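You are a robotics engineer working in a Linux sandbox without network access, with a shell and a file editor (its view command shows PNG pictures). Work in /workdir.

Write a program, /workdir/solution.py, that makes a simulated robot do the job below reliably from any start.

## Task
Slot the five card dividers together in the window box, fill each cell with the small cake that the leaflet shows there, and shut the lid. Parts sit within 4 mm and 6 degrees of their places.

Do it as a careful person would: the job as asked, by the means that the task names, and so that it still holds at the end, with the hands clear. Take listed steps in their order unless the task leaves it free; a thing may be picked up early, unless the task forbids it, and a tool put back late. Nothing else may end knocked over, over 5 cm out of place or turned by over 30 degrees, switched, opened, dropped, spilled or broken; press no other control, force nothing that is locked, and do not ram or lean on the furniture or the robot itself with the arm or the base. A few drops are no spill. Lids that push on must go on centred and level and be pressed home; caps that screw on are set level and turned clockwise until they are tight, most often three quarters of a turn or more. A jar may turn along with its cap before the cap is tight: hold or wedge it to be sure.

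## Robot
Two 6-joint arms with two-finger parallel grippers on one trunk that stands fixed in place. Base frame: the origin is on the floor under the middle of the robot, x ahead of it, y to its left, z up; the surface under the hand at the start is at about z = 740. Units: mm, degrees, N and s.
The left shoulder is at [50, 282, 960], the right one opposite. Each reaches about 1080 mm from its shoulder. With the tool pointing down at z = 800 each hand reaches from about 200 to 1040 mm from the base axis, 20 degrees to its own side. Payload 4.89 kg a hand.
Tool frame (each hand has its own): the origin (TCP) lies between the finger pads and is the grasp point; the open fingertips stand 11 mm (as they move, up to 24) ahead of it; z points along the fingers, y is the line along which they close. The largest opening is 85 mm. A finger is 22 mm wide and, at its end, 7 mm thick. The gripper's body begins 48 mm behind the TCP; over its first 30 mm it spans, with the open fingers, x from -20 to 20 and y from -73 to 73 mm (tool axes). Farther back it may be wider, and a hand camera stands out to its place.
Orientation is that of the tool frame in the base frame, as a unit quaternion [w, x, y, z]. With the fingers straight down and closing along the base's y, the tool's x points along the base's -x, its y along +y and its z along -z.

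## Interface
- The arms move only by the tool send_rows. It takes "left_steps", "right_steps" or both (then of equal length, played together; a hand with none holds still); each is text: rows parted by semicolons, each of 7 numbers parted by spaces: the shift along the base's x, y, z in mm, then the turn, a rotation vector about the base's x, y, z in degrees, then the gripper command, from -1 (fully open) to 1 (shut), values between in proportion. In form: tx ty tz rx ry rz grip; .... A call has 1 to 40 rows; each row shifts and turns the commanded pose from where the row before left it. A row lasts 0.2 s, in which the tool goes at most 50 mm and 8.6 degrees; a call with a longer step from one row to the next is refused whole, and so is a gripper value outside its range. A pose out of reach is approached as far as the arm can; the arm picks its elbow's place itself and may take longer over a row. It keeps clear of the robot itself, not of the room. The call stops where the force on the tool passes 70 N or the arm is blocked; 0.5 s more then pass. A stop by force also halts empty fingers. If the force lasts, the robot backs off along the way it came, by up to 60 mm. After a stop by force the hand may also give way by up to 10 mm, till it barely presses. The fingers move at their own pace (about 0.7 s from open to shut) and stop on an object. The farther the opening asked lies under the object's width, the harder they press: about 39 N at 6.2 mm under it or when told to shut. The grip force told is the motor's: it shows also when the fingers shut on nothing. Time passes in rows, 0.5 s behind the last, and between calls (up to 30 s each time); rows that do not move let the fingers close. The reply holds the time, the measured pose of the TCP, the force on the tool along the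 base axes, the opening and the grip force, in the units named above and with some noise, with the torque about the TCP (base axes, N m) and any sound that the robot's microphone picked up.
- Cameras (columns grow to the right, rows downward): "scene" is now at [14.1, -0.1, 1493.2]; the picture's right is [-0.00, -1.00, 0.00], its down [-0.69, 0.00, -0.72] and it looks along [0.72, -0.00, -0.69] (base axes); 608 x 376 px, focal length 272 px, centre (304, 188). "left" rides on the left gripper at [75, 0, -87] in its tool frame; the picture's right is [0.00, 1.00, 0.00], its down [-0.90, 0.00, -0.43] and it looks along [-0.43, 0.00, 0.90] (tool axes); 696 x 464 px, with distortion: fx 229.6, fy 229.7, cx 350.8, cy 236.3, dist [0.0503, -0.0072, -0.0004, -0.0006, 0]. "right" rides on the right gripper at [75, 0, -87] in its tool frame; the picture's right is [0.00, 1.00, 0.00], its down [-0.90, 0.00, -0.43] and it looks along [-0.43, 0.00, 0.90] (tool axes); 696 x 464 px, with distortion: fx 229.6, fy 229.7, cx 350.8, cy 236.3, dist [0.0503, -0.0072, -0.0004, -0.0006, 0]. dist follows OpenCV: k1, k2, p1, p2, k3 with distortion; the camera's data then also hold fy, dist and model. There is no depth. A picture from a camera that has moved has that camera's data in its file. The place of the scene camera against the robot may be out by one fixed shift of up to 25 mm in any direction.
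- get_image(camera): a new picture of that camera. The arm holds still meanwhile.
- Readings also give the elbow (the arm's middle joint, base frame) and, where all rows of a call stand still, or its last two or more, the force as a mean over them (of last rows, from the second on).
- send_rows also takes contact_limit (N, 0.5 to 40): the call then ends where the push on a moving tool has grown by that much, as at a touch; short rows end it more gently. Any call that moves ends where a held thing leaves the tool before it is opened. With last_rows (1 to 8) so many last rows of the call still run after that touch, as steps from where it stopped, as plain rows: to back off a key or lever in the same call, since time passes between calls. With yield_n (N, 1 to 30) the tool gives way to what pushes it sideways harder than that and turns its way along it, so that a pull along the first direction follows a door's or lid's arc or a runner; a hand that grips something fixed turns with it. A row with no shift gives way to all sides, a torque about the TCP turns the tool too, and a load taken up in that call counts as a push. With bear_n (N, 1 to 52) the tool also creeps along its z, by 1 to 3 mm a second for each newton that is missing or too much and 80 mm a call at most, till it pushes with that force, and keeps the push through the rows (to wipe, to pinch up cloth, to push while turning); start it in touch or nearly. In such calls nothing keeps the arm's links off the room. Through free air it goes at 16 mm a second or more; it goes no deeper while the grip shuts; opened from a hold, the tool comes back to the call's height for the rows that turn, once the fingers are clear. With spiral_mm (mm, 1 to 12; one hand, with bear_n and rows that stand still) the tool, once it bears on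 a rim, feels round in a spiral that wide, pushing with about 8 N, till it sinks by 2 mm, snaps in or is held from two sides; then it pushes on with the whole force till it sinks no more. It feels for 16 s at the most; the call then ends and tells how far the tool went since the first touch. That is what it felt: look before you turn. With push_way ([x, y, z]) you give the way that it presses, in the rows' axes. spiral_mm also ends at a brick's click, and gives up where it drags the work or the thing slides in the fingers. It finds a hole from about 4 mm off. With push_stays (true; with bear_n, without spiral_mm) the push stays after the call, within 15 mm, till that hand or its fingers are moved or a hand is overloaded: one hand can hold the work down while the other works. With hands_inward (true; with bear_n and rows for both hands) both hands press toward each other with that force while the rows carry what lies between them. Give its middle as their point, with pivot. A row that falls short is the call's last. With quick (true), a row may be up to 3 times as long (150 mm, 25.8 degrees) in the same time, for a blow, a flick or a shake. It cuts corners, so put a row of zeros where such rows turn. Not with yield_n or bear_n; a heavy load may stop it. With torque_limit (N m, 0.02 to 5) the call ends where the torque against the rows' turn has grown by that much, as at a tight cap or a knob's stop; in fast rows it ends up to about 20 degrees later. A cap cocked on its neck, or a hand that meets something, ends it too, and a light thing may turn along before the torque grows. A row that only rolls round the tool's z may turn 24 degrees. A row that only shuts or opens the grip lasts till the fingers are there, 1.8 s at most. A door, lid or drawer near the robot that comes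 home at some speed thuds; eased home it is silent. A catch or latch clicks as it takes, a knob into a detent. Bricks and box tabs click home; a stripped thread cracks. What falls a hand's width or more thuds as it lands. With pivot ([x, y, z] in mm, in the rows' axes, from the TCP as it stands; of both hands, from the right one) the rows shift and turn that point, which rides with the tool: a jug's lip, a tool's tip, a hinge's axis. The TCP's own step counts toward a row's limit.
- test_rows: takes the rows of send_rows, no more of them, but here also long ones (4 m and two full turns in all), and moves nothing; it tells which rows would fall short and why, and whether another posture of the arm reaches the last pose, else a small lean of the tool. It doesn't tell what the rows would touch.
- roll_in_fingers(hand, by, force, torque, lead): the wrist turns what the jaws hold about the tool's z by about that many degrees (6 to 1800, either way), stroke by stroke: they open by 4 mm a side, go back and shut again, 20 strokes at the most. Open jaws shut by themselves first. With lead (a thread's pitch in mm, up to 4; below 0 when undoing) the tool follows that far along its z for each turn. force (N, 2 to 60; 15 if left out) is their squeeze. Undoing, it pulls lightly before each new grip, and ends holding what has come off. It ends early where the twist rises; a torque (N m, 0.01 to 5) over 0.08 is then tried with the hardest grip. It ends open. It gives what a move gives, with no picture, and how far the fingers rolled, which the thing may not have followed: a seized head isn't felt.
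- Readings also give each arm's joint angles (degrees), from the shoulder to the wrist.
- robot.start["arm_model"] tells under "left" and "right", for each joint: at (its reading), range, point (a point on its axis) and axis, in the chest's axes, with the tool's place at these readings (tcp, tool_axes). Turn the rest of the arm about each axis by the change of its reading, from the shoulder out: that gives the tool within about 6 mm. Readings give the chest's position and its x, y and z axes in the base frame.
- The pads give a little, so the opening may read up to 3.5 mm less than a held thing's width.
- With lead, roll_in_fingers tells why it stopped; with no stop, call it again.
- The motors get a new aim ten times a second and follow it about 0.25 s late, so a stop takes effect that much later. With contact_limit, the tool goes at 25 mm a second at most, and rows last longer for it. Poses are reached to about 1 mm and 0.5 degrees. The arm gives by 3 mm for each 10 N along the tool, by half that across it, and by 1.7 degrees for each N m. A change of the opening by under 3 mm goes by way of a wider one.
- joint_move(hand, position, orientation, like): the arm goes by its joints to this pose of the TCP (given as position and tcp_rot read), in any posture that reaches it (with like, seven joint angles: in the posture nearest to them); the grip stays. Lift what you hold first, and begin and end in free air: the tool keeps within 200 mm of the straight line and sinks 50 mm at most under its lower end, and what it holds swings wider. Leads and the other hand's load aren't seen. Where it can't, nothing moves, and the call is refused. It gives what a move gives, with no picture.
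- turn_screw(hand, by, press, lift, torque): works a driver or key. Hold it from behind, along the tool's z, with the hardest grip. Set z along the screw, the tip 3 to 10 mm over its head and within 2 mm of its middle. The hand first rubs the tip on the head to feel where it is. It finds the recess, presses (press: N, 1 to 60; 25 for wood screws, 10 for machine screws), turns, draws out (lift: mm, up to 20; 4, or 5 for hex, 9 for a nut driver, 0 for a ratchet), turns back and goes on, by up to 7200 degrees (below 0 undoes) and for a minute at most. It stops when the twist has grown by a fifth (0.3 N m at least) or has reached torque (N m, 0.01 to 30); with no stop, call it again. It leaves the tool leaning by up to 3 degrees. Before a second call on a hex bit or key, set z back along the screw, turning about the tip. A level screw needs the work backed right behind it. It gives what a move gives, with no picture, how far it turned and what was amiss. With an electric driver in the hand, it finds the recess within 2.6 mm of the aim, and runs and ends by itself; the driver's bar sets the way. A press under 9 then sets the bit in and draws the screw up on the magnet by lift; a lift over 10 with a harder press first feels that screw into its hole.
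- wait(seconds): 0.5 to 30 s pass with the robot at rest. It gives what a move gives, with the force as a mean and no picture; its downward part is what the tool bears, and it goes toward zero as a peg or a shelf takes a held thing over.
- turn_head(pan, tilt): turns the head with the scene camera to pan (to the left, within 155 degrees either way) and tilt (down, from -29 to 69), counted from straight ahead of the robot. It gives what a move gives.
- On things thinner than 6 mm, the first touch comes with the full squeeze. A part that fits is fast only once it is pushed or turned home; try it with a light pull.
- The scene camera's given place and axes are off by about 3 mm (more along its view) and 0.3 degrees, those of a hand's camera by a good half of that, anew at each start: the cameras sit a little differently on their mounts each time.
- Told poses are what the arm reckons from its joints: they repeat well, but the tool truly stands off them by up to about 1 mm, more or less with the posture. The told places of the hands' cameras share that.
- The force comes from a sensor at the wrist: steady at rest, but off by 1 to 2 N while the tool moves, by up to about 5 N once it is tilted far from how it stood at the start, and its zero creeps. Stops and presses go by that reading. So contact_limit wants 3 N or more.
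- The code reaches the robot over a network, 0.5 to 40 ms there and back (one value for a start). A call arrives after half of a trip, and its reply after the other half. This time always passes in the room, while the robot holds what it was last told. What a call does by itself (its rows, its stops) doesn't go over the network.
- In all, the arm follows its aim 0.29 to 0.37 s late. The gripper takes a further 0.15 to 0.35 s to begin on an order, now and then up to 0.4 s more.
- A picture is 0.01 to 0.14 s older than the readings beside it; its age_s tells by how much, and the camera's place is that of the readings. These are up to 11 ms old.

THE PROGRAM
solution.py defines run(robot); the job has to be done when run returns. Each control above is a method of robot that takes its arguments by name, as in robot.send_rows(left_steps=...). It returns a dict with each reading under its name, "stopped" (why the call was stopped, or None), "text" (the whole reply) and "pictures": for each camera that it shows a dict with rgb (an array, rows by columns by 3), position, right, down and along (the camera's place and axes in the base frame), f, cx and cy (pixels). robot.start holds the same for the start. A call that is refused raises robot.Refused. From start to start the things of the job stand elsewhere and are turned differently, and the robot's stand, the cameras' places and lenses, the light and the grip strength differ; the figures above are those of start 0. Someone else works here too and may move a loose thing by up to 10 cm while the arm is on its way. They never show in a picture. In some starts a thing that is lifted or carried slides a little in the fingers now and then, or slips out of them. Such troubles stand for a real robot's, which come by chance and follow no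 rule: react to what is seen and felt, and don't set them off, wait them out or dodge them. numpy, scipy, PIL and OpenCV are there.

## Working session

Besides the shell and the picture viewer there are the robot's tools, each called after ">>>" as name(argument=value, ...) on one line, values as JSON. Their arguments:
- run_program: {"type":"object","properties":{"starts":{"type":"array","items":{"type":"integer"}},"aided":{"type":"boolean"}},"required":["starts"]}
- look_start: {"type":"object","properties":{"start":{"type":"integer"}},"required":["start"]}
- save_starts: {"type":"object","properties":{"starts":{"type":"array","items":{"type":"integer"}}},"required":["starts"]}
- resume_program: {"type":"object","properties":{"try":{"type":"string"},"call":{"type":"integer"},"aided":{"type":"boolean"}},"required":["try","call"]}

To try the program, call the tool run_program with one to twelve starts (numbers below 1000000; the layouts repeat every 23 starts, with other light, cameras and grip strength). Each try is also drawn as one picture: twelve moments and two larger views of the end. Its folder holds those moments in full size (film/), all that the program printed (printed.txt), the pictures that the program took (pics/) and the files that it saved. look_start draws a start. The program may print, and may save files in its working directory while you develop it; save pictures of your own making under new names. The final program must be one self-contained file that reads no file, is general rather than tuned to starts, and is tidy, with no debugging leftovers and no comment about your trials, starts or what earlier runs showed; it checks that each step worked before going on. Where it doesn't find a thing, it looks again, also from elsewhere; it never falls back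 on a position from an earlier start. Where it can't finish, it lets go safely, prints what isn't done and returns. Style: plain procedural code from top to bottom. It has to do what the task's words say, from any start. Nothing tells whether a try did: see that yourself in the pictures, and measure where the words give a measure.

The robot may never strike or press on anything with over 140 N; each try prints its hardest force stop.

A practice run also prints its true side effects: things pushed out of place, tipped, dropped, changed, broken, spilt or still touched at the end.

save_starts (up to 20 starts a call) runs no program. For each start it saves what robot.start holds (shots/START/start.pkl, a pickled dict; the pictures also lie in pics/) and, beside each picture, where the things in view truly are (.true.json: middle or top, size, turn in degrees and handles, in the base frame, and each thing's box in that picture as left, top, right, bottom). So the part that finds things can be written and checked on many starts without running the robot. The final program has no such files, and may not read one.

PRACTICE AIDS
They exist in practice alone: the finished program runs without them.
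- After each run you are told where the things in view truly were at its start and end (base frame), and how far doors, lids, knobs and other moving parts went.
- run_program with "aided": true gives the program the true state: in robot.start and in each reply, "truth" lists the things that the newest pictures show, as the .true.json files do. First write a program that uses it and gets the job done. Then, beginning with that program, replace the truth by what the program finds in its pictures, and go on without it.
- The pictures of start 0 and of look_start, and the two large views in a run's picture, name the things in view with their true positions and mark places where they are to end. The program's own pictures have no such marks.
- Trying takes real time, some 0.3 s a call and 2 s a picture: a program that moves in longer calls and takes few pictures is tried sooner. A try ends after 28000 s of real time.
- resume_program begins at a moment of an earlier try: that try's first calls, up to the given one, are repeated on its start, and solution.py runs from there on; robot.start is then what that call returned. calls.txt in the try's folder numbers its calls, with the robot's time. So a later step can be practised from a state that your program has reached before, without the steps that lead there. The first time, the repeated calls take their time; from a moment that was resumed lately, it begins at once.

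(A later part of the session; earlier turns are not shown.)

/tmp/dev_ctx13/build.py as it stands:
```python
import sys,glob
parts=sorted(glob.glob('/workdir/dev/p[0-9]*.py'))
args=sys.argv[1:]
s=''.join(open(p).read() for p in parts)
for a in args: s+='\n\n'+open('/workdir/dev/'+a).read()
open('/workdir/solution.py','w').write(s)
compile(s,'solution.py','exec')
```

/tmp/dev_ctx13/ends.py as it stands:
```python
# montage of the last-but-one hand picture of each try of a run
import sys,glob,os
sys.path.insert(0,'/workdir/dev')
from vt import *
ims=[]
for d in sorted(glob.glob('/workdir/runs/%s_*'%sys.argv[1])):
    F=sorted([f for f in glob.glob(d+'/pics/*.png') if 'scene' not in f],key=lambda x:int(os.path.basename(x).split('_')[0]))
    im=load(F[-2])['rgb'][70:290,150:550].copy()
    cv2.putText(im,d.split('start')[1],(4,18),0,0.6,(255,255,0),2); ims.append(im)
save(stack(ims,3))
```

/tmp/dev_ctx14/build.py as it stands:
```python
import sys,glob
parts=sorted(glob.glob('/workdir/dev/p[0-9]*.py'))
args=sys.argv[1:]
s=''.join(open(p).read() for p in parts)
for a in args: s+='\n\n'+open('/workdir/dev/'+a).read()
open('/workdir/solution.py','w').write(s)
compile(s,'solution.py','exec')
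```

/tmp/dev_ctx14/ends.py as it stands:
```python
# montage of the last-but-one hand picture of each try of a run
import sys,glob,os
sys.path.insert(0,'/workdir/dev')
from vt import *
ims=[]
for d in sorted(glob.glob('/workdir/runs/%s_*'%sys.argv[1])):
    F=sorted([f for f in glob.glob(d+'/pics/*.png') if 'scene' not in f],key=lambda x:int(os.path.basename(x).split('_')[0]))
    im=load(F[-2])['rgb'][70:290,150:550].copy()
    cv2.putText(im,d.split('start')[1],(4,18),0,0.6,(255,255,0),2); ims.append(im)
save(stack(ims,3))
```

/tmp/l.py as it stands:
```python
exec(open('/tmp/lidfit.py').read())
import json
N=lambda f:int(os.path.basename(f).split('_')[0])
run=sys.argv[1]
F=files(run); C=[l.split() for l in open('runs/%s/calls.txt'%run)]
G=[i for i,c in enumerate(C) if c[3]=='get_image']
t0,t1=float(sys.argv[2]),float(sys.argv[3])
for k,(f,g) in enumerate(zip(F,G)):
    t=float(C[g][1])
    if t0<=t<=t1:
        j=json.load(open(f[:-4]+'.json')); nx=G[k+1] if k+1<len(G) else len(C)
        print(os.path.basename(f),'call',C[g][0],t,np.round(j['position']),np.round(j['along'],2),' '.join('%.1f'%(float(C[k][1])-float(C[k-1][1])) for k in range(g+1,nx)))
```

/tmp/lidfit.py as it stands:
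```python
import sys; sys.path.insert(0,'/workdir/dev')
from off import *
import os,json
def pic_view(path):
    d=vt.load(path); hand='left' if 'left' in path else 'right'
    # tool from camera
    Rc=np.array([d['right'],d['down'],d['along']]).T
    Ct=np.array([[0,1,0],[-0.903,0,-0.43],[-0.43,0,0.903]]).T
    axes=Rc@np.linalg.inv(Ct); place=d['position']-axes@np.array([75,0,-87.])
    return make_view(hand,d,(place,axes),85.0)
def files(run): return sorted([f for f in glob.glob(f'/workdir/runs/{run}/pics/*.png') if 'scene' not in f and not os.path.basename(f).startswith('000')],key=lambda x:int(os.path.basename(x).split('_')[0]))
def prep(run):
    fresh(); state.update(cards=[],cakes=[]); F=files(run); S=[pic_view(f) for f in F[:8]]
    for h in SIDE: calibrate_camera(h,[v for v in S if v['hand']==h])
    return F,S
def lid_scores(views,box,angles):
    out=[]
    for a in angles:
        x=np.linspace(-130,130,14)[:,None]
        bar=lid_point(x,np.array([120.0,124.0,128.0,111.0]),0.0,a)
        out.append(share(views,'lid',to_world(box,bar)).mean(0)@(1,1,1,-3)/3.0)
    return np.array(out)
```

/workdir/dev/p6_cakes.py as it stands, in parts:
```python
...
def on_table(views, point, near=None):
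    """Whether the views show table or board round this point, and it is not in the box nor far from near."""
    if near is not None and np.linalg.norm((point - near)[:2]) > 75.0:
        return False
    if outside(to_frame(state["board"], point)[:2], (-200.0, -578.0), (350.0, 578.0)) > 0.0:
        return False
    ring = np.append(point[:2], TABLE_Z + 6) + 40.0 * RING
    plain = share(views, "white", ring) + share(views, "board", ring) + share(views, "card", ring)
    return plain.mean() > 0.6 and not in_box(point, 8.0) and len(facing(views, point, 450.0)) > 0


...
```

```bash
cd /workdir && sed -i 's/(-200.0, -578.0), (350.0, 578.0)/(-200.0, -575.0), (350.0, 545.0)/' dev/p6_cakes.py && python3 dev/build.py && awk 'length>120' solution.py; cp solution.py /tmp/solution_068.py; OMP_NUM_THREADS=1 python3 /tmp/ev.py 110 170 1 0 | grep -E 'BAD|LOST|601'; diff /tmp/solution_067.py solution.py
```

```text
026_start107 601 yam c [ 727. -515.  761.] tilt 136 | prior 14 t180 | err 1.6 t133 q0.56 1.2s 
1006,1007c1006
<     starts = [np.array([*cake["middle"], *(tilt_of(cake) * way)])]
<     best = climb(score, starts[0], (4, 4, 4, 12, 12), 2, 0.05)
---
>     best = climb(score, np.array([*cake["middle"], *(tilt_of(cake) * way)]), (4, 4, 4, 12, 12), 2, 0.05)
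1009,1012c1008,1012
<         height = cake["middle"][2] + 2.0 if in_box(cake["middle"], 8.0) else TABLE_Z + 21.0
<         for tilt in (76.0, 137.0):
<             for way in RING[::3, :2]:
<                 lean = tilt * way
---
>         heights = {ground(cake["middle"] + 25.0 * way) + 21.0 for way in RING[::3]}
>         heights = [cake["middle"][2] + 2.0] if in_box(cake["middle"], 8.0) else sorted(heights)
>         for height, tilt in combinations(heights, (76.0, 137.0)):
>             starts = []
>             for lean in tilt * RING[::3, :2]:
1016,1017c1016,1017
<         starts = sorted(starts[1:], key=score)[-2:]
<         best = max([best] + [climb(score, start, (3, 3, 3, 12, 12), 2, 0.05) for start in starts], key=score)
---
>             fits = [climb(score, start, (3, 3, 3, 12, 12), 2, 0.05) for start in sorted(starts, key=score)[-2:]]
>             best = max([best] + fits, key=score)
1079c1079
<     if outside(to_frame(state["board"], point)[:2], (-200.0, -545.0), (350.0, 545.0)) > 0.0:
---
>     if outside(to_frame(state["board"], point)[:2], (-200.0, -575.0), (350.0, 545.0)) > 0.0:
1127,1129c1127,1130
< def find_cakes(views, near=None):
<     """The cakes that these views show outside the box: all of them, or those near a point."""
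<     fits = []
---
> def find_cakes(views, sought=None):
>     """The cakes that these views show outside the box: all of them, or those near where one was noted."""
>     near = sought["middle"] if sought else None
>     fits = [fit_colour(views, sought, False)] if sought and sought["kind"] else []
1135c1136,1137
<     return distinct(fits + find_cups(views, fits, near))
---
>     cups = [fit_cup(views, near)] if sought and not sought["kind"] and apart_from(near, fits) else []
>     return distinct(fits + find_cups(views, fits, near) + [cup for cup in cups if cup["quality"] > 0.19])
1596,1598c1598,1604
<     poses, good, hidden = viewpoints(target, [distance], np.arange(-150.0, 151.0, 30.0), (-15.0, 0.0, 15.0, 25.0))
<     hand = max(hands, key=lambda hand: good[hand].sum())
<     if not good[hand].any():
---
>     for farther in (0.0, 40.0, 80.0, 120.0, 160.0):
>         pitches = (-15.0, 0.0, 15.0, 25.0) + ((7.0, 35.0) if farther else ())
>         poses, good, hidden = viewpoints(target, [distance + farther], np.arange(-150.0, 151.0, 30.0), pitches)
>         hand = max(hands, key=lambda hand: good[hand].sum())
>         if good[hand].any():
>             break
>     else:
1819c1825
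<     found = [fit for fit in find_cakes(views, cake["middle"]) if apart_from(fit["middle"], cakes_at("table"))]
---
>     found = [fit for fit in find_cakes(views, cake) if apart_from(fit["middle"], cakes_at("table"))]
1877a1884
>     """Comes to a cake in two steps, with a look before each; round a toppled one the fingers feel their way."""
1881c1888,1892
<         glide(hand, [backed(grip, back)], 12.0)
---
>         goal = backed(grip, back)
>         if tilt_of(cake) < 40.0:
>             glide(hand, [goal], 12.0)
>         elif feel(hand, goal, 4.0, 1.2) and np.linalg.norm(state["pose"][hand][:3] - goal[:3]) > 4.0:
>             raise Trouble("the fingers do not get round a cake")
```

>>> run_program(starts=[272,273,274,275,276,277,278,279,280,281,282,283], aided=false)

```text
start 272: the program ran to its end; ended at 814 s after 524 calls; force stops 0; side effects: none; picture: runs/068_start272/film.png
truly, at the start (base frame, mm): window box middle [839.0, 100.0, 775.0], turned -4.0 degrees; long divider middle [788.0, -110.0, 766.0], turned 0.0 degrees; short divider middle [713.0, -148.0, 766.0], turned 0.0 degrees; short divider middle [713.0, -186.0, 766.0], turned 0.0 degrees; short divider middle [713.0, -224.0, 766.0], turned 0.0 degrees; short divider middle [713.0, -262.0, 766.0], turned 0.0 degrees; steamed cake middle [701.0, 303.0, 771.0], turned -10.0 degrees; steamed cake middle [917.0, 460.0, 759.0], turned -1.0 degrees; sesame ball middle [784.0, -348.0, 759.0], turned 157.0 degrees; sesame ball middle [804.0, 427.0, 771.0], turned -42.0 degrees; coconut cake middle [947.0, 388.0, 771.0], turned -32.0 degrees; coconut cake middle [908.0, -152.0, 771.0], turned 96.0 degrees; chocolate cake middle [733.0, 461.0, 759.0], turned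 89.0 degrees; chocolate cake middle [786.0, -17.0, 771.0], turned 83.0 degrees; yam cake middle [979.0, -282.0, 759.0], turned -72.0 degrees; yam cake middle [983.0, -129.0, 759.0], turned 39.0 degrees
truly, at the end (base frame, mm): window box middle [753.0, 80.0, 775.0], turned -83.0 degrees; long divider middle [752.0, 79.0, 769.0], turned -83.0 degrees; short divider middle [742.0, 168.0, 769.0], turned 7.0 degrees; short divider middle [748.0, 109.0, 769.0], turned 7.0 degrees; short divider middle [756.0, 50.0, 769.0], turned 7.0 degrees; short divider middle [763.0, -10.0, 769.0], turned 6.0 degrees; steamed cake middle [707.0, 195.0, 774.0], turned -4.0 degrees; steamed cake middle [768.0, 201.0, 774.0], turned 6.0 degrees; sesame ball middle [777.0, 143.0, 774.0], turned 164.0 degrees; sesame ball middle [715.0, 135.0, 774.0], turned -34.0 degrees; coconut cake middle [721.0, 77.0, 774.0], turned -27.0 degrees; coconut cake middle [784.0, 84.0, 774.0], turned 104.0 degrees; chocolate cake middle [729.0, 16.0, 774.0], turned 95.0 degrees; chocolate cake middle [791.0, 24.0, 774.0], turned 88.0 degrees; yam cake middle [799.0, -36.0, 774.0], turned -66.0 degrees; yam cake middle [736.0, -43.0, 774.0], turned -47.0 degrees

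start 273: the program ran to its end; ended at 1162 s after 687 calls; force stops 0; side effects: none; picture: runs/068_start273/film.png
truly, at the start (base frame, mm): window box middle [826.0, -68.0, 775.0], turned -130.0 degrees; long divider middle [788.0, -260.0, 766.0], turned 0.0 degrees; short divider middle [713.0, -298.0, 766.0], turned 0.0 degrees; short divider middle [713.0, -336.0, 766.0], turned 0.0 degrees; short divider middle [713.0, -374.0, 766.0], turned 0.0 degrees; short divider middle [713.0, -412.0, 766.0], turned 0.0 degrees; steamed cake middle [779.0, 365.0, 759.0], turned 84.0 degrees; steamed cake middle [679.0, 181.0, 771.0], turned -52.0 degrees; sesame ball middle [872.0, -475.0, 759.0], turned -19.0 degrees; sesame ball middle [712.0, 278.0, 771.0], turned 173.0 degrees; coconut cake middle [905.0, 356.0, 759.0], turned 171.0 degrees; coconut cake middle [673.0, -501.0, 759.0], turned -65.0 degrees; chocolate cake middle [911.0, 220.0, 771.0], turned 14.0 degrees; chocolate cake middle [637.0, 310.0, 764.0], turned 85.0 degrees; yam cake middle [787.0, -504.0, 759.0], turned 24.0 degrees; yam cake middle [985.0, -325.0, 759.0], turned -154.0 degrees
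truly, at the end (base frame, mm): window box middle [781.0, 1.0, 775.0], turned -89.0 degrees; long divider middle [781.0, 1.0, 769.0], turned -89.0 degrees; short divider middle [780.0, 91.0, 769.0], turned 1.0 degrees; short divider middle [780.0, 31.0, 769.0], turned 0.0 degrees; short divider middle [781.0, -29.0, 769.0], turned 0.0 degrees; short divider middle [782.0, -90.0, 769.0], turned 1.0 degrees; steamed cake middle [811.0, 122.0, 774.0], turned 2.0 degrees; steamed cake middle [749.0, 120.0, 774.0], turned -35.0 degrees; sesame ball middle [749.0, 60.0, 774.0], turned -18.0 degrees; sesame ball middle [811.0, 61.0, 774.0], turned 172.0 degrees; coconut cake middle [750.0, 0.0, 774.0], turned -25.0 degrees; coconut cake middle [813.0, 1.0, 774.0], turned -63.0 degrees; chocolate cake middle [750.0, -60.0, 774.0], turned 57.0 degrees; chocolate cake middle [813.0, -59.0, 774.0], turned 84.0 degrees; yam cake middle [814.0, -120.0, 774.0], turned 25.0 degrees; yam cake middle [753.0, -119.0, 774.0], turned 118.0 degrees

start 274: the program ran to its end; ended at 996 s after 644 calls; force stops 0; side effects: none; picture: runs/068_start274/film.png
truly, at the start (base frame, mm): window box middle [899.0, -49.0, 775.0], turned 84.0 degrees; long divider middle [788.0, -260.0, 766.0], turned 0.0 degrees; short divider middle [713.0, -298.0, 766.0], turned 0.0 degrees; short divider middle [713.0, -336.0, 766.0], turned 0.0 degrees; short divider middle [713.0, -374.0, 766.0], turned 0.0 degrees; short divider middle [713.0, -412.0, 766.0], turned 0.0 degrees; steamed cake middle [677.0, 185.0, 771.0], turned 32.0 degrees; steamed cake middle [777.0, 316.0, 759.0], turned 125.0 degrees; sesame ball middle [897.0, -307.0, 771.0], turned 28.0 degrees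; sesame ball middle [939.0, 237.0, 771.0], turned 67.0 degrees; coconut cake middle [736.0, 84.0, 771.0], turned -114.0 degrees; coconut cake middle [698.0, -125.0, 771.0], turned 33.0 degrees; chocolate cake middle [653.0, 78.0, 771.0], turned 138.0 degrees; chocolate cake middle [638.0, -43.0, 771.0], turned -39.0 degrees; yam cake middle [696.0, -506.0, 759.0], turned -67.0 degrees; yam cake middle [918.0, -372.0, 771.0], turned -173.0 degrees
truly, at the end (base frame, mm): window box middle [813.0, -54.0, 775.0], turned -95.0 degrees; long divider middle [813.0, -54.0, 769.0], turned 85.0 degrees; short divider middle [822.0, 36.0, 769.0], turned -5.0 degrees; short divider middle [816.0, -23.0, 769.0], turned -5.0 degrees; short divider middle [811.0, -83.0, 769.0], turned -6.0 degrees; short divider middle [805.0, -143.0, 769.0], turned -6.0 degrees; steamed cake middle [795.0, 69.0, 774.0], turned 28.0 degrees; steamed cake middle [856.0, 62.0, 774.0], turned 118.0 degrees; sesame ball middle [788.0, 10.0, 774.0], turned 51.0 degrees; sesame ball middle [850.0, 3.0, 774.0], turned 61.0 degrees; coconut cake middle [784.0, -51.0, 774.0], turned -120.0 degrees; coconut cake middle [844.0, -57.0, 774.0], turned 28.0 degrees; chocolate cake middle [838.0, -116.0, 774.0], turned 134.0 degrees; chocolate cake middle [777.0, -111.0, 774.0], turned -43.0 degrees; yam cake middle [769.0, -169.0, 774.0], turned -73.0 degrees; yam cake middle [832.0, -176.0, 774.0], turned -177.0 degrees
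Trouble: the right hand was stopped: stopped in row 2 (right hand): the held thing left the tool; the commanded pose is now the measured one

start 275: the program ran to its end; ended at 1027 s after 693 calls; force stops 0; side effects: none; picture: runs/068_start275/film.png
truly, at the start (base frame, mm): window box middle [928.0, -168.0, 775.0], turned 180.0 degrees; long divider middle [788.0, -260.0, 766.0], turned 0.0 degrees; short divider middle [713.0, -298.0, 766.0], turned 0.0 degrees; short divider middle [713.0, -336.0, 766.0], turned 0.0 degrees; short divider middle [713.0, -374.0, 766.0], turned 0.0 degrees; short divider middle [713.0, -412.0, 766.0], turned 0.0 degrees; steamed cake middle [868.0, 234.0, 771.0], turned 32.0 degrees; steamed cake middle [885.0, -60.0, 771.0], turned -98.0 degrees; sesame ball middle [816.0, -408.0, 771.0], turned -81.0 degrees; sesame ball middle [701.0, 310.0, 759.0], turned 91.0 degrees; coconut cake middle [741.0, -27.0, 771.0], turned -154.0 degrees; coconut cake middle [792.0, -492.0, 759.0], turned -46.0 degrees; chocolate cake middle [974.0, 163.0, 759.0], turned -97.0 degrees; chocolate cake middle [824.0, -37.0, 771.0], turned 172.0 degrees; yam cake middle [703.0, -461.0, 759.0], turned -179.0 degrees; yam cake middle [654.0, -106.0, 771.0], turned -179.0 degrees
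truly, at the end (base frame, mm): window box middle [800.0, -30.0, 775.0], turned -100.0 degrees; long divider middle [800.0, -30.0, 769.0], turned 79.0 degrees; short divider middle [817.0, 58.0, 769.0], turned -10.0 degrees; short divider middle [806.0, -1.0, 769.0], turned -10.0 degrees; short divider middle [795.0, -60.0, 769.0], turned -11.0 degrees; short divider middle [784.0, -118.0, 769.0], turned -10.0 degrees; steamed cake middle [853.0, 82.0, 774.0], turned 36.0 degrees; steamed cake middle [792.0, 94.0, 774.0], turned -91.0 degrees; sesame ball middle [780.0, 35.0, 774.0], turned -20.0 degrees; sesame ball middle [842.0, 23.0, 774.0], turned 96.0 degrees; coconut cake middle [770.0, -23.0, 774.0], turned -146.0 degrees; coconut cake middle [830.0, -36.0, 774.0], turned -42.0 degrees; chocolate cake middle [759.0, -83.0, 774.0], turned -95.0 degrees; chocolate cake middle [820.0, -95.0, 774.0], turned 156.0 degrees; yam cake middle [810.0, -154.0, 774.0], turned -177.0 degrees; yam cake middle [749.0, -143.0, 774.0], turned -177.0 degrees
Trouble: the right hand was stopped: stopped in row 12 (right hand): the held thing left the tool; the commanded pose is now the measured one

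start 276: the program ran to its end; ended at 1110 s after 662 calls; force stops 0; side effects: none; picture: runs/068_start276/film.png
truly, at the start (base frame, mm): window box middle [835.0, 80.0, 775.0], turned 94.0 degrees; long divider middle [774.0, -108.0, 766.0], turned 0.0 degrees; short divider middle [699.0, -146.0, 766.0], turned 0.0 degrees; short divider middle [698.0, -184.0, 766.0], turned 0.0 degrees; short divider middle [698.0, -222.0, 766.0], turned 0.0 degrees; short divider middle [698.0, -260.0, 766.0], turned 0.0 degrees; steamed cake middle [888.0, 464.0, 759.0], turned 85.0 degrees; steamed cake middle [777.0, 373.0, 771.0], turned 27.0 degrees; sesame ball middle [899.0, -212.0, 771.0], turned 158.0 degrees; sesame ball middle [686.0, 217.0, 771.0], turned 58.0 degrees; coconut cake middle [1004.0, 360.0, 759.0], turned -13.0 degrees; coconut cake middle [716.0, -309.0, 759.0], turned -138.0 degrees; chocolate cake middle [703.0, 115.0, 771.0], turned -119.0 degrees; chocolate cake middle [701.0, 389.0, 771.0], turned -12.0 degrees; yam cake middle [686.0, -43.0, 771.0], turned 151.0 degrees; yam cake middle [844.0, -349.0, 759.0], turned -87.0 degrees
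truly, at the end (base frame, mm): window box middle [770.0, 82.0, 775.0], turned -76.0 degrees; long divider middle [770.0, 81.0, 769.0], turned -76.0 degrees; short divider middle [748.0, 169.0, 769.0], turned 14.0 degrees; short divider middle [762.0, 111.0, 769.0], turned 14.0 degrees; short divider middle [778.0, 52.0, 769.0], turned 14.0 degrees; short divider middle [792.0, -6.0, 769.0], turned 14.0 degrees; steamed cake middle [770.0, 206.0, 774.0], turned 85.0 degrees; steamed cake middle [710.0, 191.0, 774.0], turned 24.0 degrees; sesame ball middle [724.0, 133.0, 774.0], turned 157.0 degrees; sesame ball middle [784.0, 149.0, 774.0], turned 55.0 degrees; coconut cake middle [800.0, 90.0, 774.0], turned -133.0 degrees; coconut cake middle [739.0, 74.0, 774.0], turned 176.0 degrees; chocolate cake middle [814.0, 32.0, 774.0], turned -163.0 degrees; chocolate cake middle [754.0, 15.0, 774.0], turned -12.0 degrees; yam cake middle [769.0, -43.0, 774.0], turned 150.0 degrees; yam cake middle [828.0, -27.0, 774.0], turned -87.0 degrees
truly, parts that move: window box lid turns from 0 (shut) to 125 (open) degrees: 125.7 at the start, 125.7 to 127.9 on the way, 127.9 at the end; door turns from 0 (shut) to 100 (open) degrees: 0 at the start, 0 to 0 on the way, 0 at the end

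start 277: the program ran to its end; ended at 912 s after 588 calls; force stops 0; side effects: none; picture: runs/068_start277/film.png
truly, at the start (base frame, mm): window box middle [795.0, 72.0, 775.0], turned 1.0 degrees; long divider middle [788.0, -60.0, 766.0], turned 0.0 degrees; short divider middle [713.0, -98.0, 766.0], turned 0.0 degrees; short divider middle [713.0, -136.0, 766.0], turned 0.0 degrees; short divider middle [713.0, -174.0, 766.0], turned 0.0 degrees; short divider middle [713.0, -212.0, 766.0], turned 0.0 degrees; steamed cake middle [653.0, 317.0, 771.0], turned -24.0 degrees; steamed cake middle [740.0, 215.0, 771.0], turned 43.0 degrees; sesame ball middle [939.0, -168.0, 771.0], turned 11.0 degrees; sesame ball middle [972.0, 413.0, 759.0], turned -47.0 degrees; coconut cake middle [724.0, 350.0, 771.0], turned -66.0 degrees; coconut cake middle [836.0, -306.0, 759.0], turned 156.0 degrees; chocolate cake middle [920.0, 339.0, 771.0], turned 86.0 degrees; chocolate cake middle [655.0, 249.0, 771.0], turned -103.0 degrees; yam cake middle [764.0, -260.0, 759.0], turned -40.0 degrees; yam cake middle [913.0, -304.0, 759.0], turned -76.0 degrees
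truly, at the end (base frame, mm): window box middle [760.0, 141.0, 775.0], turned -88.0 degrees; long divider middle [760.0, 141.0, 769.0], turned -88.0 degrees; short divider middle [757.0, 231.0, 769.0], turned 2.0 degrees; short divider middle [759.0, 171.0, 769.0], turned 2.0 degrees; short divider middle [761.0, 112.0, 769.0], turned 2.0 degrees; short divider middle [763.0, 52.0, 769.0], turned 2.0 degrees; steamed cake middle [725.0, 261.0, 774.0], turned -23.0 degrees; steamed cake middle [786.0, 262.0, 774.0], turned 43.0 degrees; sesame ball middle [725.0, 200.0, 774.0], turned 13.0 degrees; sesame ball middle [789.0, 202.0, 774.0], turned -46.0 degrees; coconut cake middle [729.0, 140.0, 774.0], turned -65.0 degrees; coconut cake middle [792.0, 142.0, 774.0], turned 158.0 degrees; chocolate cake middle [732.0, 80.0, 774.0], turned 164.0 degrees; chocolate cake middle [792.0, 82.0, 774.0], turned -99.0 degrees; yam cake middle [796.0, 21.0, 774.0], turned -37.0 degrees; yam cake middle [733.0, 21.0, 774.0], turned 37.0 degrees

start 278: the program ran to its end; ended at 553 s after 366 calls; force stops 0; side effects: none; picture: runs/068_start278/film.png
truly, at the start (base frame, mm): window box middle [834.0, -54.0, 775.0], turned 164.0 degrees; long divider middle [779.0, -206.0, 766.0], turned 0.0 degrees; short divider middle [704.0, -243.0, 766.0], turned 0.0 degrees; short divider middle [704.0, -281.0, 766.0], turned 0.0 degrees; short divider middle [703.0, -319.0, 766.0], turned 0.0 degrees; short divider middle [703.0, -357.0, 766.0], turned 0.0 degrees; steamed cake middle [943.0, 336.0, 771.0], turned 118.0 degrees; steamed cake middle [818.0, 279.0, 771.0], turned -158.0 degrees; sesame ball middle [889.0, -289.0, 771.0], turned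 -82.0 degrees; sesame ball middle [902.0, 243.0, 771.0], turned -131.0 degrees; coconut cake middle [712.0, 227.0, 771.0], turned 37.0 degrees; coconut cake middle [772.0, -422.0, 759.0], turned 24.0 degrees; chocolate cake middle [757.0, 132.0, 771.0], turned -8.0 degrees; chocolate cake middle [667.0, 93.0, 771.0], turned -68.0 degrees; yam cake middle [992.0, -293.0, 759.0], turned -46.0 degrees; yam cake middle [927.0, -424.0, 759.0], turned 164.0 degrees
truly, at the end (base frame, mm): window box middle [825.0, -16.0, 775.0], turned -106.0 degrees; long divider middle [781.0, -194.0, 765.0], turned 0.0 degrees; short divider middle [704.0, -243.0, 766.0], turned 0.0 degrees; short divider middle [704.0, -281.0, 766.0], turned 0.0 degrees; short divider middle [703.0, -319.0, 766.0], turned 0.0 degrees; short divider middle [703.0, -357.0, 766.0], turned 0.0 degrees; steamed cake middle [943.0, 336.0, 771.0], turned 118.0 degrees; steamed cake middle [818.0, 279.0, 771.0], turned -158.0 degrees; sesame ball middle [889.0, -289.0, 771.0], turned -82.0 degrees; sesame ball middle [902.0, 243.0, 771.0], turned -131.0 degrees; coconut cake middle [712.0, 227.0, 771.0], turned 37.0 degrees; coconut cake middle [772.0, -422.0, 759.0], turned 24.0 degrees; chocolate cake middle [757.0, 132.0, 771.0], turned -8.0 degrees; chocolate cake middle [667.0, 93.0, 771.0], turned -68.0 degrees; yam cake middle [992.0, -293.0, 759.0], turned -46.0 degrees; yam cake middle [927.0, -424.0, 759.0], turned 164.0 degrees
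Trouble: the right hand was stopped: stopped in row 3 (right hand): the held thing left the tool; the commanded pose is now the measured one
Trouble: the fingers closed on no divider
Trouble: the fingers closed on no divider
Trouble: the fingers closed on no divider
Trouble: the fingers closed on no divider
Trouble: the fingers closed on no divider
Given up: the fingers closed on no divider. Not done: 5 dividers, 10 cakes and the lid.

start 279: the program ran to its end; ended at 773 s after 507 calls; force stops 0; side effects: none; picture: runs/068_start279/film.png
truly, at the start (base frame, mm): window box middle [840.0, -5.0, 775.0], turned -93.0 degrees; long divider middle [788.0, -210.0, 766.0], turned 0.0 degrees; short divider middle [713.0, -248.0, 766.0], turned 0.0 degrees; short divider middle [713.0, -286.0, 766.0], turned 0.0 degrees; short divider middle [713.0, -324.0, 766.0], turned 0.0 degrees; short divider middle [713.0, -362.0, 766.0], turned 0.0 degrees; steamed cake middle [685.0, 225.0, 771.0], turned 98.0 degrees; steamed cake middle [686.0, 154.0, 771.0], turned 170.0 degrees; sesame ball middle [974.0, -270.0, 759.0], turned -90.0 degrees; sesame ball middle [716.0, 71.0, 771.0], turned 33.0 degrees; coconut cake middle [657.0, 364.0, 759.0], turned -69.0 degrees; coconut cake middle [660.0, -61.0, 771.0], turned -111.0 degrees; chocolate cake middle [844.0, 293.0, 771.0], turned -16.0 degrees; chocolate cake middle [944.0, 249.0, 771.0], turned -148.0 degrees; yam cake middle [991.0, -369.0, 759.0], turned 108.0 degrees; yam cake middle [677.0, -422.0, 759.0], turned 6.0 degrees
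truly, at the end (base frame, mm): window box middle [815.0, 23.0, 775.0], turned -103.0 degrees; long divider middle [815.0, 23.0, 769.0], turned 77.0 degrees; short divider middle [835.0, 111.0, 769.0], turned -13.0 degrees; short divider middle [822.0, 52.0, 769.0], turned -13.0 degrees; short divider middle [808.0, -6.0, 769.0], turned -13.0 degrees; short divider middle [794.0, -64.0, 769.0], turned -13.0 degrees; steamed cake middle [811.0, 147.0, 774.0], turned 101.0 degrees; steamed cake middle [873.0, 133.0, 774.0], turned 173.0 degrees; sesame ball middle [798.0, 88.0, 774.0], turned -88.0 degrees; sesame ball middle [859.0, 74.0, 774.0], turned 52.0 degrees; coconut cake middle [785.0, 30.0, 774.0], turned -67.0 degrees; coconut cake middle [845.0, 17.0, 774.0], turned -110.0 degrees; chocolate cake middle [833.0, -42.0, 774.0], turned -11.0 degrees; chocolate cake middle [771.0, -29.0, 774.0], turned -144.0 degrees; yam cake middle [757.0, -87.0, 774.0], turned -9.0 degrees; yam cake middle [818.0, -101.0, 774.0], turned 8.0 degrees
Trouble: a cake is not where it was

start 280: the program ran to its end; ended at 974 s after 625 calls; force stops 0; side effects: none; picture: runs/068_start280/film.png
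truly, at the start (base frame, mm): window box middle [866.0, -70.0, 775.0], turned -90.0 degrees; long divider middle [788.0, -260.0, 766.0], turned 0.0 degrees; short divider middle [713.0, -298.0, 766.0], turned 0.0 degrees; short divider middle [713.0, -336.0, 766.0], turned 0.0 degrees; short divider middle [713.0, -374.0, 766.0], turned 0.0 degrees; short divider middle [713.0, -412.0, 766.0], turned 0.0 degrees; steamed cake middle [640.0, 98.0, 771.0], turned -146.0 degrees; steamed cake middle [756.0, 72.0, 771.0], turned -11.0 degrees; sesame ball middle [718.0, -487.0, 759.0], turned -157.0 degrees; sesame ball middle [748.0, 324.0, 759.0], turned -33.0 degrees; coconut cake middle [740.0, -21.0, 771.0], turned -29.0 degrees; coconut cake middle [755.0, -90.0, 771.0], turned -18.0 degrees; chocolate cake middle [911.0, 262.0, 771.0], turned -174.0 degrees; chocolate cake middle [915.0, 201.0, 771.0], turned 83.0 degrees; yam cake middle [982.0, -454.0, 759.0], turned -53.0 degrees; yam cake middle [817.0, -379.0, 771.0], turned -42.0 degrees
truly, at the end (base frame, mm): window box middle [777.0, 4.0, 775.0], turned -89.0 degrees; long divider middle [776.0, 4.0, 769.0], turned -89.0 degrees; short divider middle [775.0, 93.0, 769.0], turned 1.0 degrees; short divider middle [775.0, 33.0, 769.0], turned 1.0 degrees; short divider middle [777.0, -26.0, 769.0], turned 1.0 degrees; short divider middle [778.0, -86.0, 769.0], turned 2.0 degrees; steamed cake middle [744.0, 121.0, 774.0], turned -147.0 degrees; steamed cake middle [803.0, 123.0, 774.0], turned -11.0 degrees; sesame ball middle [744.0, 63.0, 774.0], turned -155.0 degrees; sesame ball middle [807.0, 64.0, 774.0], turned -33.0 degrees; coconut cake middle [808.0, 3.0, 774.0], turned -30.0 degrees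; coconut cake middle [745.0, 3.0, 774.0], turned -14.0 degrees; chocolate cake middle [808.0, -57.0, 774.0], turned -126.0 degrees; chocolate cake middle [746.0, -56.0, 774.0], turned 82.0 degrees; yam cake middle [748.0, -117.0, 774.0], turned -125.0 degrees; yam cake middle [810.0, -116.0, 774.0], turned -40.0 degrees
truly, parts that move: door turns from 0 (shut) to 100 (open) degrees: 0 at the start, 0 to 0 on the way, 0 at the end; window box lid turns from 0 (shut) to 125 (open) degrees: 128.3 at the start, 128.3 to 128.7 on the way, 128.7 at the end

start 281: the program ran to its end; ended at 1090 s after 682 calls; force stops 0; side effects: none; picture: runs/068_start281/film.png
truly, at the start (base frame, mm): window box middle [893.0, 76.0, 775.0], turned 1.0 degrees; long divider middle [888.0, -160.0, 766.0], turned 0.0 degrees; short divider middle [813.0, -198.0, 766.0], turned 0.0 degrees; short divider middle [813.0, -236.0, 766.0], turned 0.0 degrees; short divider middle [813.0, -274.0, 766.0], turned 0.0 degrees; short divider middle [813.0, -312.0, 766.0], turned 0.0 degrees; steamed cake middle [754.0, 331.0, 771.0], turned -13.0 degrees; steamed cake middle [928.0, 423.0, 759.0], turned -84.0 degrees; sesame ball middle [923.0, -402.0, 759.0], turned 110.0 degrees; sesame ball middle [1014.0, 470.0, 761.0], turned 63.0 degrees; coconut cake middle [734.0, 410.0, 764.0], turned -108.0 degrees; coconut cake middle [806.0, -361.0, 759.0], turned -118.0 degrees; chocolate cake middle [808.0, 210.0, 771.0], turned 67.0 degrees; chocolate cake middle [961.0, 316.0, 771.0], turned 24.0 degrees; yam cake middle [912.0, -297.0, 771.0], turned -178.0 degrees; yam cake middle [862.0, -35.0, 771.0], turned 109.0 degrees
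truly, at the end (base frame, mm): window box middle [812.0, 44.0, 775.0], turned -89.0 degrees; long divider middle [812.0, 44.0, 769.0], turned 91.0 degrees; short divider middle [810.0, 134.0, 769.0], turned 2.0 degrees; short divider middle [811.0, 74.0, 769.0], turned 1.0 degrees; short divider middle [812.0, 14.0, 769.0], turned 1.0 degrees; short divider middle [814.0, -46.0, 769.0], turned 1.0 degrees; steamed cake middle [842.0, 164.0, 774.0], turned -11.0 degrees; steamed cake middle [779.0, 164.0, 774.0], turned -82.0 degrees; sesame ball middle [779.0, 103.0, 774.0], turned 111.0 degrees; sesame ball middle [842.0, 104.0, 774.0], turned -4.0 degrees; coconut cake middle [843.0, 44.0, 774.0], turned -102.0 degrees; coconut cake middle [781.0, 43.0, 774.0], turned -164.0 degrees; chocolate cake middle [782.0, -17.0, 774.0], turned -67.0 degrees; chocolate cake middle [844.0, -16.0, 774.0], turned 26.0 degrees; yam cake middle [782.0, -77.0, 774.0], turned -176.0 degrees; yam cake middle [846.0, -75.0, 774.0], turned 110.0 degrees
Trouble: a cake is not where it was

start 282: the program ran to its end; ended at 1173 s after 707 calls; force stops 0; side effects: none; picture: runs/068_start282/film.png
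truly, at the start (base frame, mm): window box middle [917.0, -137.0, 775.0], turned 175.0 degrees; long divider middle [788.0, -260.0, 766.0], turned 0.0 degrees; short divider middle [713.0, -298.0, 766.0], turned 0.0 degrees; short divider middle [713.0, -336.0, 766.0], turned 0.0 degrees; short divider middle [713.0, -374.0, 766.0], turned 0.0 degrees; short divider middle [713.0, -412.0, 766.0], turned 0.0 degrees; steamed cake middle [715.0, -57.0, 771.0], turned 170.0 degrees; steamed cake middle [638.0, 250.0, 771.0], turned 156.0 degrees; sesame ball middle [918.0, -351.0, 771.0], turned -78.0 degrees; sesame ball middle [1020.0, 199.0, 759.0], turned -97.0 degrees; coconut cake middle [851.0, 217.0, 771.0], turned 60.0 degrees; coconut cake middle [674.0, -146.0, 771.0], turned 73.0 degrees; chocolate cake middle [867.0, 362.0, 759.0], turned -98.0 degrees; chocolate cake middle [756.0, 259.0, 771.0], turned 82.0 degrees; yam cake middle [649.0, -465.0, 759.0], turned 134.0 degrees; yam cake middle [785.0, -22.0, 771.0], turned 105.0 degrees
truly, at the end (base frame, mm): window box middle [817.0, -14.0, 775.0], turned -64.0 degrees; long divider middle [817.0, -14.0, 769.0], turned -64.0 degrees; short divider middle [778.0, 67.0, 769.0], turned 26.0 degrees; short divider middle [804.0, 12.0, 769.0], turned 26.0 degrees; short divider middle [830.0, -41.0, 769.0], turned 26.0 degrees; short divider middle [856.0, -95.0, 769.0], turned 26.0 degrees; steamed cake middle [737.0, 81.0, 774.0], turned 166.0 degrees; steamed cake middle [793.0, 108.0, 774.0], turned 149.0 degrees; sesame ball middle [818.0, 54.0, 774.0], turned -83.0 degrees; sesame ball middle [761.0, 26.0, 774.0], turned 21.0 degrees; coconut cake middle [789.0, -27.0, 774.0], turned 55.0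 degrees; coconut cake middle [845.0, -2.0, 774.0], turned 71.0 degrees; chocolate cake middle [815.0, -82.0, 774.0], turned 64.0 degrees; chocolate cake middle [870.0, -55.0, 774.0], turned 74.0 degrees; yam cake middle [842.0, -136.0, 774.0], turned 128.0 degrees; yam cake middle [897.0, -110.0, 774.0], turned 102.0 degrees

start 283: the program ran to its end; ended at 1157 s after 691 calls; force stops 0; side effects: none; picture: runs/068_start283/film.png
truly, at the start (base frame, mm): window box middle [912.0, 142.0, 775.0], turned 4.0 degrees; long divider middle [838.0, -110.0, 766.0], turned 0.0 degrees; short divider middle [763.0, -148.0, 766.0], turned 0.0 degrees; short divider middle [763.0, -186.0, 766.0], turned 0.0 degrees; short divider middle [763.0, -224.0, 766.0], turned 0.0 degrees; short divider middle [763.0, -262.0, 766.0], turned 0.0 degrees; steamed cake middle [896.0, 461.0, 759.0], turned 167.0 degrees; steamed cake middle [827.0, 513.0, 759.0], turned -10.0 degrees; sesame ball middle [801.0, -2.0, 771.0], turned 2.0 degrees; sesame ball middle [741.0, 259.0, 771.0], turned 133.0 degrees; coconut cake middle [869.0, 353.0, 771.0], turned 159.0 degrees; coconut cake middle [916.0, 24.0, 771.0], turned -94.0 degrees; chocolate cake middle [711.0, 158.0, 771.0], turned 150.0 degrees; chocolate cake middle [720.0, 376.0, 771.0], turned 59.0 degrees; yam cake middle [978.0, -300.0, 759.0], turned 18.0 degrees; yam cake middle [733.0, -57.0, 771.0], turned -167.0 degrees
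truly, at the end (base frame, mm): window box middle [804.0, 77.0, 775.0], turned -76.0 degrees; long divider middle [804.0, 77.0, 769.0], turned -76.0 degrees; short divider middle [782.0, 164.0, 769.0], turned 14.0 degrees; short divider middle [797.0, 106.0, 769.0], turned 14.0 degrees; short divider middle [812.0, 48.0, 769.0], turned 14.0 degrees; short divider middle [827.0, -9.0, 769.0], turned 14.0 degrees; steamed cake middle [804.0, 202.0, 774.0], turned 166.0 degrees; steamed cake middle [745.0, 187.0, 774.0], turned 9.0 degrees; sesame ball middle [819.0, 143.0, 774.0], turned 2.0 degrees; sesame ball middle [758.0, 128.0, 774.0], turned 132.0 degrees; coconut cake middle [774.0, 69.0, 774.0], turned 159.0 degrees; coconut cake middle [834.0, 86.0, 774.0], turned -58.0 degrees; chocolate cake middle [848.0, 27.0, 774.0], turned -150.0 degrees; chocolate cake middle [789.0, 12.0, 774.0], turned 55.0 degrees; yam cake middle [865.0, -32.0, 774.0], turned 18.0 degrees; yam cake middle [804.0, -45.0, 774.0], turned -155.0 degrees
truly, parts that move: window box lid turns from 0 (shut) to 125 (open) degrees: 125.8 at the start, 125.8 to 127.9 on the way, 127.9 at the end; door turns from 0 (shut) to 100 (open) degrees: 0 at the start, 0 to 0 on the way, 0 at the end
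```

```bash
cd /workdir && python3 dev/ends.py 068 && cp pics/a.png pics/b.png; python3 /tmp/l.py 068_start278 60 330 | cut -c1-150 | grep -v ' 108[1234]\.\]'; grep -n "def find_cards" -A40 dev/p5_find.py; grep -n "def card_pairs" -A14 dev/p5_find.py; grep -n "def fit_frame" -A22 dev/p*.py; grep -n "^def edge" -A10 dev/p*.py
```

```text
054_left.png call 44 77.1 [745. -73. 941.] [ 0.12  0.42 -0.9 ] 4.6 3.8 0.8
059_right.png call 48 86.4 [ 705. -206.  939.] [ 0.42  0.   -0.91] 1.3 0.8 1.0 1.3 1.8 1.6 0.9 0.8 1.5 1.3 0.8 1.3 0.8 1.2 2.1 3.6 3.1 0.8
114_left.png call 94 154.0 [849.  68. 976.] [ 0.09  0.16 -0.98] 4.2 1.1 4.3 0.8
120_right.png call 99 164.4 [827. -19. 977.] [ 0.09 -0.16 -0.98] 1.9 0.9
124_right.png call 102 167.2 [ 801. -106.  978.] [ 0.16 -0.09 -0.98] 1.9 0.9
127_right.png call 105 170.0 [ 826.  -18. 1017.] [ 0.09 -0.16 -0.98] 3.1 0.8
130_right.png call 108 173.9 [677. -19. 963.] [ 0.77 -0.   -0.64] 3.7 0.8
134_right.png call 111 178.5 [ 826. -165.  963.] [-0.    0.77 -0.64] 3.7 0.8
137_right.png call 114 183.0 [ 704. -206.  938.] [ 0.43 -0.   -0.9 ] 1.5 0.8 1.1 1.2 1.9 1.2 0.8 0.9 0.8 1.5 1.8 3.9 3.0 0.8
184_left.png call 156 244.2 [849.  70. 976.] [ 0.09  0.16 -0.98] 4.3 4.2 0.9
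189_right.png call 160 253.6 [826. -17. 977.] [ 0.09 -0.16 -0.98] 1.9 0.8
192_right.png call 163 256.3 [ 801. -102.  976.] [ 0.16 -0.09 -0.98] 2.0 0.8
195_right.png call 166 259.2 [ 826.  -15. 1017.] [ 0.09 -0.16 -0.98] 3.0 0.9
198_right.png call 169 263.1 [677. -16. 963.] [ 0.77  0.   -0.64] 3.7 0.8
202_right.png call 172 267.6 [ 826. -164.  963.] [-0.    0.77 -0.64] 3.7 0.8
205_right.png call 175 272.2 [ 704. -205.  939.] [ 0.43 -0.01 -0.9 ] 1.5 0.8 1.0 1.3 1.8 1.3 0.8 0.8 0.9 1.2 1.9 3.8 3.2 0.8
150:def find_cards(views):
151-    """The five dividers in their rack, the long one first, or none."""
152-    top = BOARD_Z + CARD_HEIGHT
153-    places = [(0.0, 0.0, LONG_CARD)] + [(-75.0, -38.0 * count, SHORT_CARD) for count in range(1, 5)]
154-    grey = mean_grey(views, raster(top, 1.5))
155-    ridges = np.clip((grey - cv2.GaussianBlur(grey, (0, 0), 2.0)) * 15.0, -0.6, 0.6)
156-    lines = np.vstack([combinations(np.arange(5 - length / 2, length / 2, 10) + x, [y], [0])
157-                       for x, y, length in places])
158-    faces = share(views, "card", raster(top - 8, 1.5))
159-    yaws = [state["board"][2] + quarter + change for quarter in (0, 90, 180, -90) for change in (-0.7, 0.0, 0.7)]
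160-    rack, cards = best_place([(ridges + 0.5 * faces, lines)], yaws, 1.5), []
161-    near = facing(views, to_world(rack, (-75.0, -76.0, top)), 400.0)
162-    if not near:
163-        return []
164-    rack, quality = fit_frame(near, np.vstack([card_pairs(length, top) + [x, y, 0] for x, y, length in places]),
165-                              rack, 14.0, 1.0)
166-    for (x, y, length), slot in zip(places, (0.0, *SLOTS)):
167-        frame = np.array([*to_world(rack, (x, y, 0))[:2], rack[2]])
168-        cards.append({"rack": frame, "frame": frame.copy(), "length": length, "slot": slot, "off": np.zeros(3),
169-                      "proud": 0.0, "where": "rack"})
170-    return cards if quality > 0.05 else []
171-
172-
173-# ---------------------------------------------------------------- reading the leaflet
174-
175-PRINTED = {"steamed": (0.16, 0.12, -0.06), "sesame": (0.17, -0.37, -0.09), "coconut": (-0.06, 0.0, 0.1),
176-           "chocolate": (0.04, 0.05, -0.56), "yam": (0.06, 0.26, -0.16)}  # red and blue against green, and light
177-
178-
179-def leaflet_panels(view):
180-    """The dark four-cornered pictures that the view shows at the back of the table, upright and squared up."""
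181-    y, z = np.meshgrid(np.arange(560.0, -560.0, -1.5), np.arange(960.0, 640.0, -1.5))
182-    x = state["board"][0] + 387.0 + 0.35 * (z - TABLE_Z)
183-    picture = sample(view["rgb"], project(view, np.stack([x, y, z], -1)))
184-    grey, panels = cv2.GaussianBlur(picture.mean(2), (0, 0), 1.0), []
185-    dark = ndimage.binary_fill_holes(grey < 0.66 * ndimage.grey_closing(grey, 71))
186-    dark = ndimage.binary_opening(dark, np.ones((13, 13)))
187-    for contour in cv2.findContours(np.uint8(dark), cv2.RETR_EXTERNAL, cv2.CHAIN_APPROX_NONE)[0]:
188-        contour = np.float32(contour[:, 0])
189-        corners = contour[np.argmax(contour @ np.array([(-1, -1), (1, -1), (1, 1), (-1, 1)]).T, 0)]
190-        if max(1500.0, 0.85 * cv2.contourArea(contour)) < cv2.contourArea(corners) < 9000.0:
138:def card_pairs(length, top, ends=True):
139-    """Both edges of an upright card's bright top, and the ends of its dark face."""
140-    pairs = []
141-    for side in (-1, 1):
142-        y = side * CARD_THICK / 2
143-        pairs.append(edge((3 - length / 2, y, top), (length / 2 - 3, y, top), (0, -side * 1.2, 0), length / 30))
144-        if ends:
145-            x = side * length / 2
146-            pairs.append(edge((x, 0, top - 2), (x, 0, top - 20), (side * 1.3, 0, 0), 1.0))
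147-    return np.vstack(pairs)
148-
149-
150-def find_cards(views):
151-    """The five dividers in their rack, the long one first, or none."""
152-    top = BOARD_Z + CARD_HEIGHT
dev/p5_find.py:63:def fit_frame(views, pairs, guess, spread, turn):
dev/p5_find.py-64-    """The level frame near the guess in which the edges show best, and how well they show (0 to 1)."""
dev/p5_find.py-65-    def scores(frames):
dev/p5_find.py-66-        points = np.array([to_world(frame, pairs) for frame in frames])
dev/p5_find.py-67-        far = np.linalg.norm(np.subtract(frames, guess)[:, :2], axis=1) / spread
dev/p5_find.py-68-        return np.mean([contrast(view, points).mean(1) for view in views], 0) - 0.015 * far ** 2
dev/p5_find.py-69-
dev/p5_find.py-70-    frame = np.array(guess, float)
dev/p5_find.py-71-    steps = np.arange(-spread, spread + 0.1, 1.0)
dev/p5_find.py-72-    turns = np.arange(-turn, turn + 0.01, 0.5)
dev/p5_find.py-73-    for _ in range(2):
dev/p5_find.py-74-        across = [frame + [*(step * heading(frame[2] + 90)[:2]), change] for step in steps for change in turns]
dev/p5_find.py-75-        frame = across[np.argmax(scores(across))]
dev/p5_find.py-76-        along = [frame + step * heading(frame[2]) for step in steps]
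dev/p5_find.py-77-        frame = along[np.argmax(scores(along))]
dev/p5_find.py-78-        steps, turns = np.arange(-2.0, 2.1, 1.0), np.array([-0.4, 0.0, 0.4])
dev/p5_find.py-79-    frame = climb(lambda frame: scores([frame])[0], frame, (0.7, 0.7, 0.25), 2, 0.05)
dev/p5_find.py-80-    seen = np.mean([sample(view["free"], project(view, to_world(frame, pairs[:, 0]))).mean() for view in views])
dev/p5_find.py-81-    return frame, scores([frame])[0] / max(seen, 0.3)
dev/p5_find.py-82-
dev/p5_find.py-83-
dev/p5_find.py-84-def facing(views, point, distance):
dev/p5_find.py-85-    """The views that show this point from no farther than that over the table."""
dev/p4_see.py:56:def edge(start, end, bright, spacing=2.0):
dev/p4_see.py-57-    """Pairs of points along a straight edge: on its bright side and on its dark side."""
dev/p4_see.py-58-    start, end = np.asarray(start, float), np.asarray(end, float)
dev/p4_see.py-59-    points = np.linspace(start, end, max(2, int(np.linalg.norm(end - start) / spacing)))
dev/p4_see.py-60-    return np.stack([points + bright, points - bright], 1)
dev/p4_see.py-61-
dev/p4_see.py-62-
dev/p4_see.py-63-def contrast(view, pairs, level=0.2):
dev/p4_see.py-64-    """For each pair of points, how much brighter the first is, levelling off toward 1; 0 where they are hidden."""
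dev/p4_see.py-65-    pixels = project(view, pairs)
dev/p4_see.py-66-    grey = sample(view["grey"], pixels)
```

View /workdir/pics/b.png

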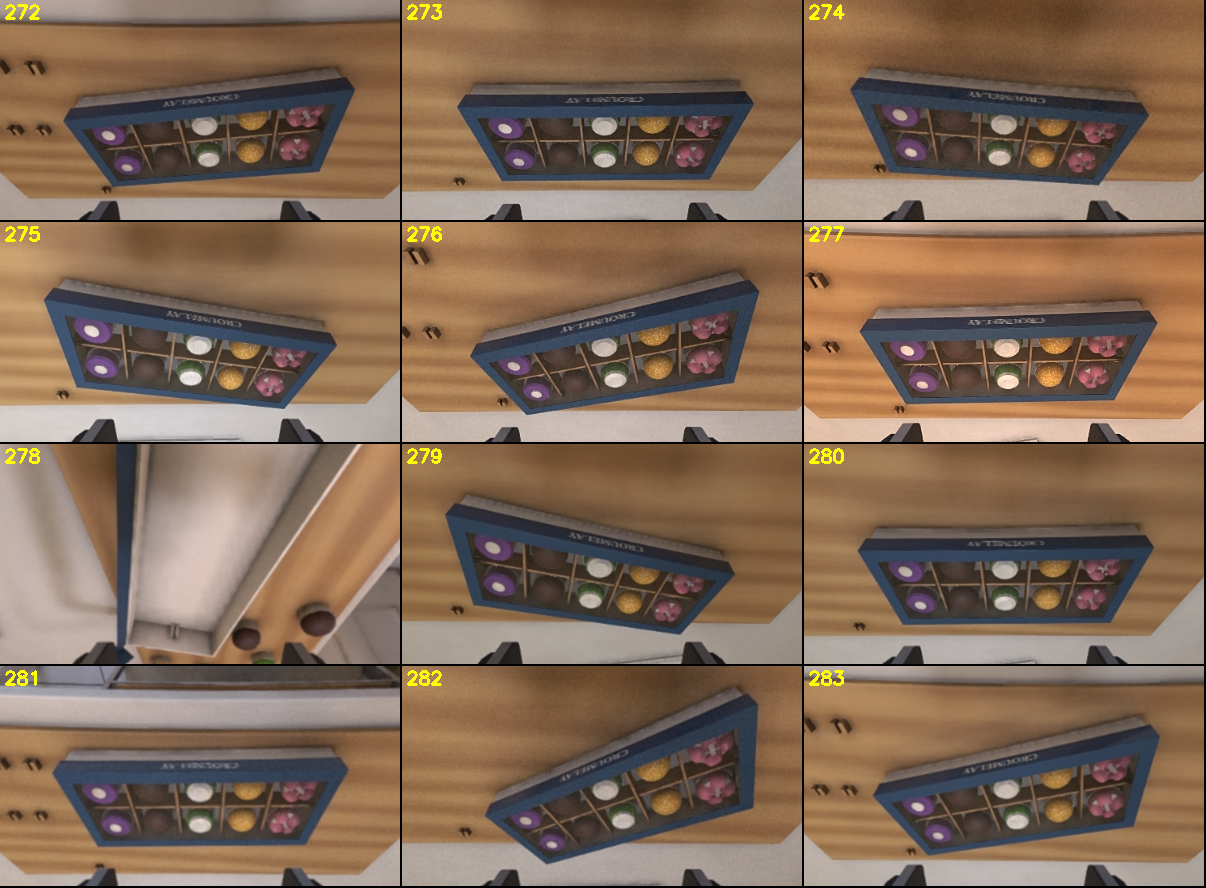

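```bash
cd /workdir && cp solution.py /tmp/solution_068.py; ls runs/068_start278/pics | grep png | sed -n 14,34p | tr '\n' ' '; cat > /tmp/m2.py <<'E'
import sys,glob,cv2,numpy as np
run=sys.argv[1]; ims=[]
for n in sys.argv[2:]:
    f=glob.glob('/workdir/runs/%s/pics/%s_*.png'%(run,n))[0]
    im=cv2.imread(f).copy(); cv2.putText(im,n,(5,20),0,0.7,(0,255,255),2); ims.append(im)
while len(ims)%2: ims.append(ims[0]*0)
cv2.imwrite('/workdir/pics/a.png',np.vstack([np.hstack(ims[i:i+2]) for i in range(0,len(ims),2)]))
E
python3 /tmp/l.py 068_start278 80 150 | cut -c1-80
```

```text
054_left.png 059_right.png 083_left.png 086_left.png 090_left.png 093_left.png 099_right.png 102_right.png 106_right.png 109_right.png 114_left.png 120_right.png 124_right.png 127_right.png 130_right.png 134_right.png 137_right.png 154_left.png 157_left.png 160_left.png 164_left.png 059_right.png call 48 86.4 [ 705. -206.  939.] [ 0.42  0.   -0.91] 1.3 0.8 1.0 1
083_left.png call 67 112.5 [ 651.  380. 1083.] [ 0.58  0.   -0.81] 1.6 0.9
086_left.png call 70 115.0 [ 800.  380. 1082.] [ 0.58 -0.   -0.81] 2.3 0.8
090_left.png call 73 118.1 [ 792.  121. 1083.] [ 0.58 -0.01 -0.81] 1.7 0.8
093_left.png call 76 120.7 [ 651.  120. 1082.] [ 0.58  0.   -0.81] 3.5 1.0 3.0 0
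099_right.png call 81 129.1 [ 652. -381. 1084.] [ 0.58  0.   -0.81] 1.8 0.9
102_right.png call 84 131.8 [ 802. -380. 1083.] [ 0.58  0.   -0.81] 2.3 0.8
106_right.png call 87 134.9 [ 792. -120. 1084.] [ 0.58 -0.   -0.81] 1.7 0.8
109_right.png call 90 137.5 [ 652. -120. 1084.] [ 0.58 -0.   -0.81] 11.2 4.4 0.8
```

```bash
cd /workdir && python3 /tmp/m2.py 068_start278 059 137 102 106 205 134
```

```text
(no output)
```

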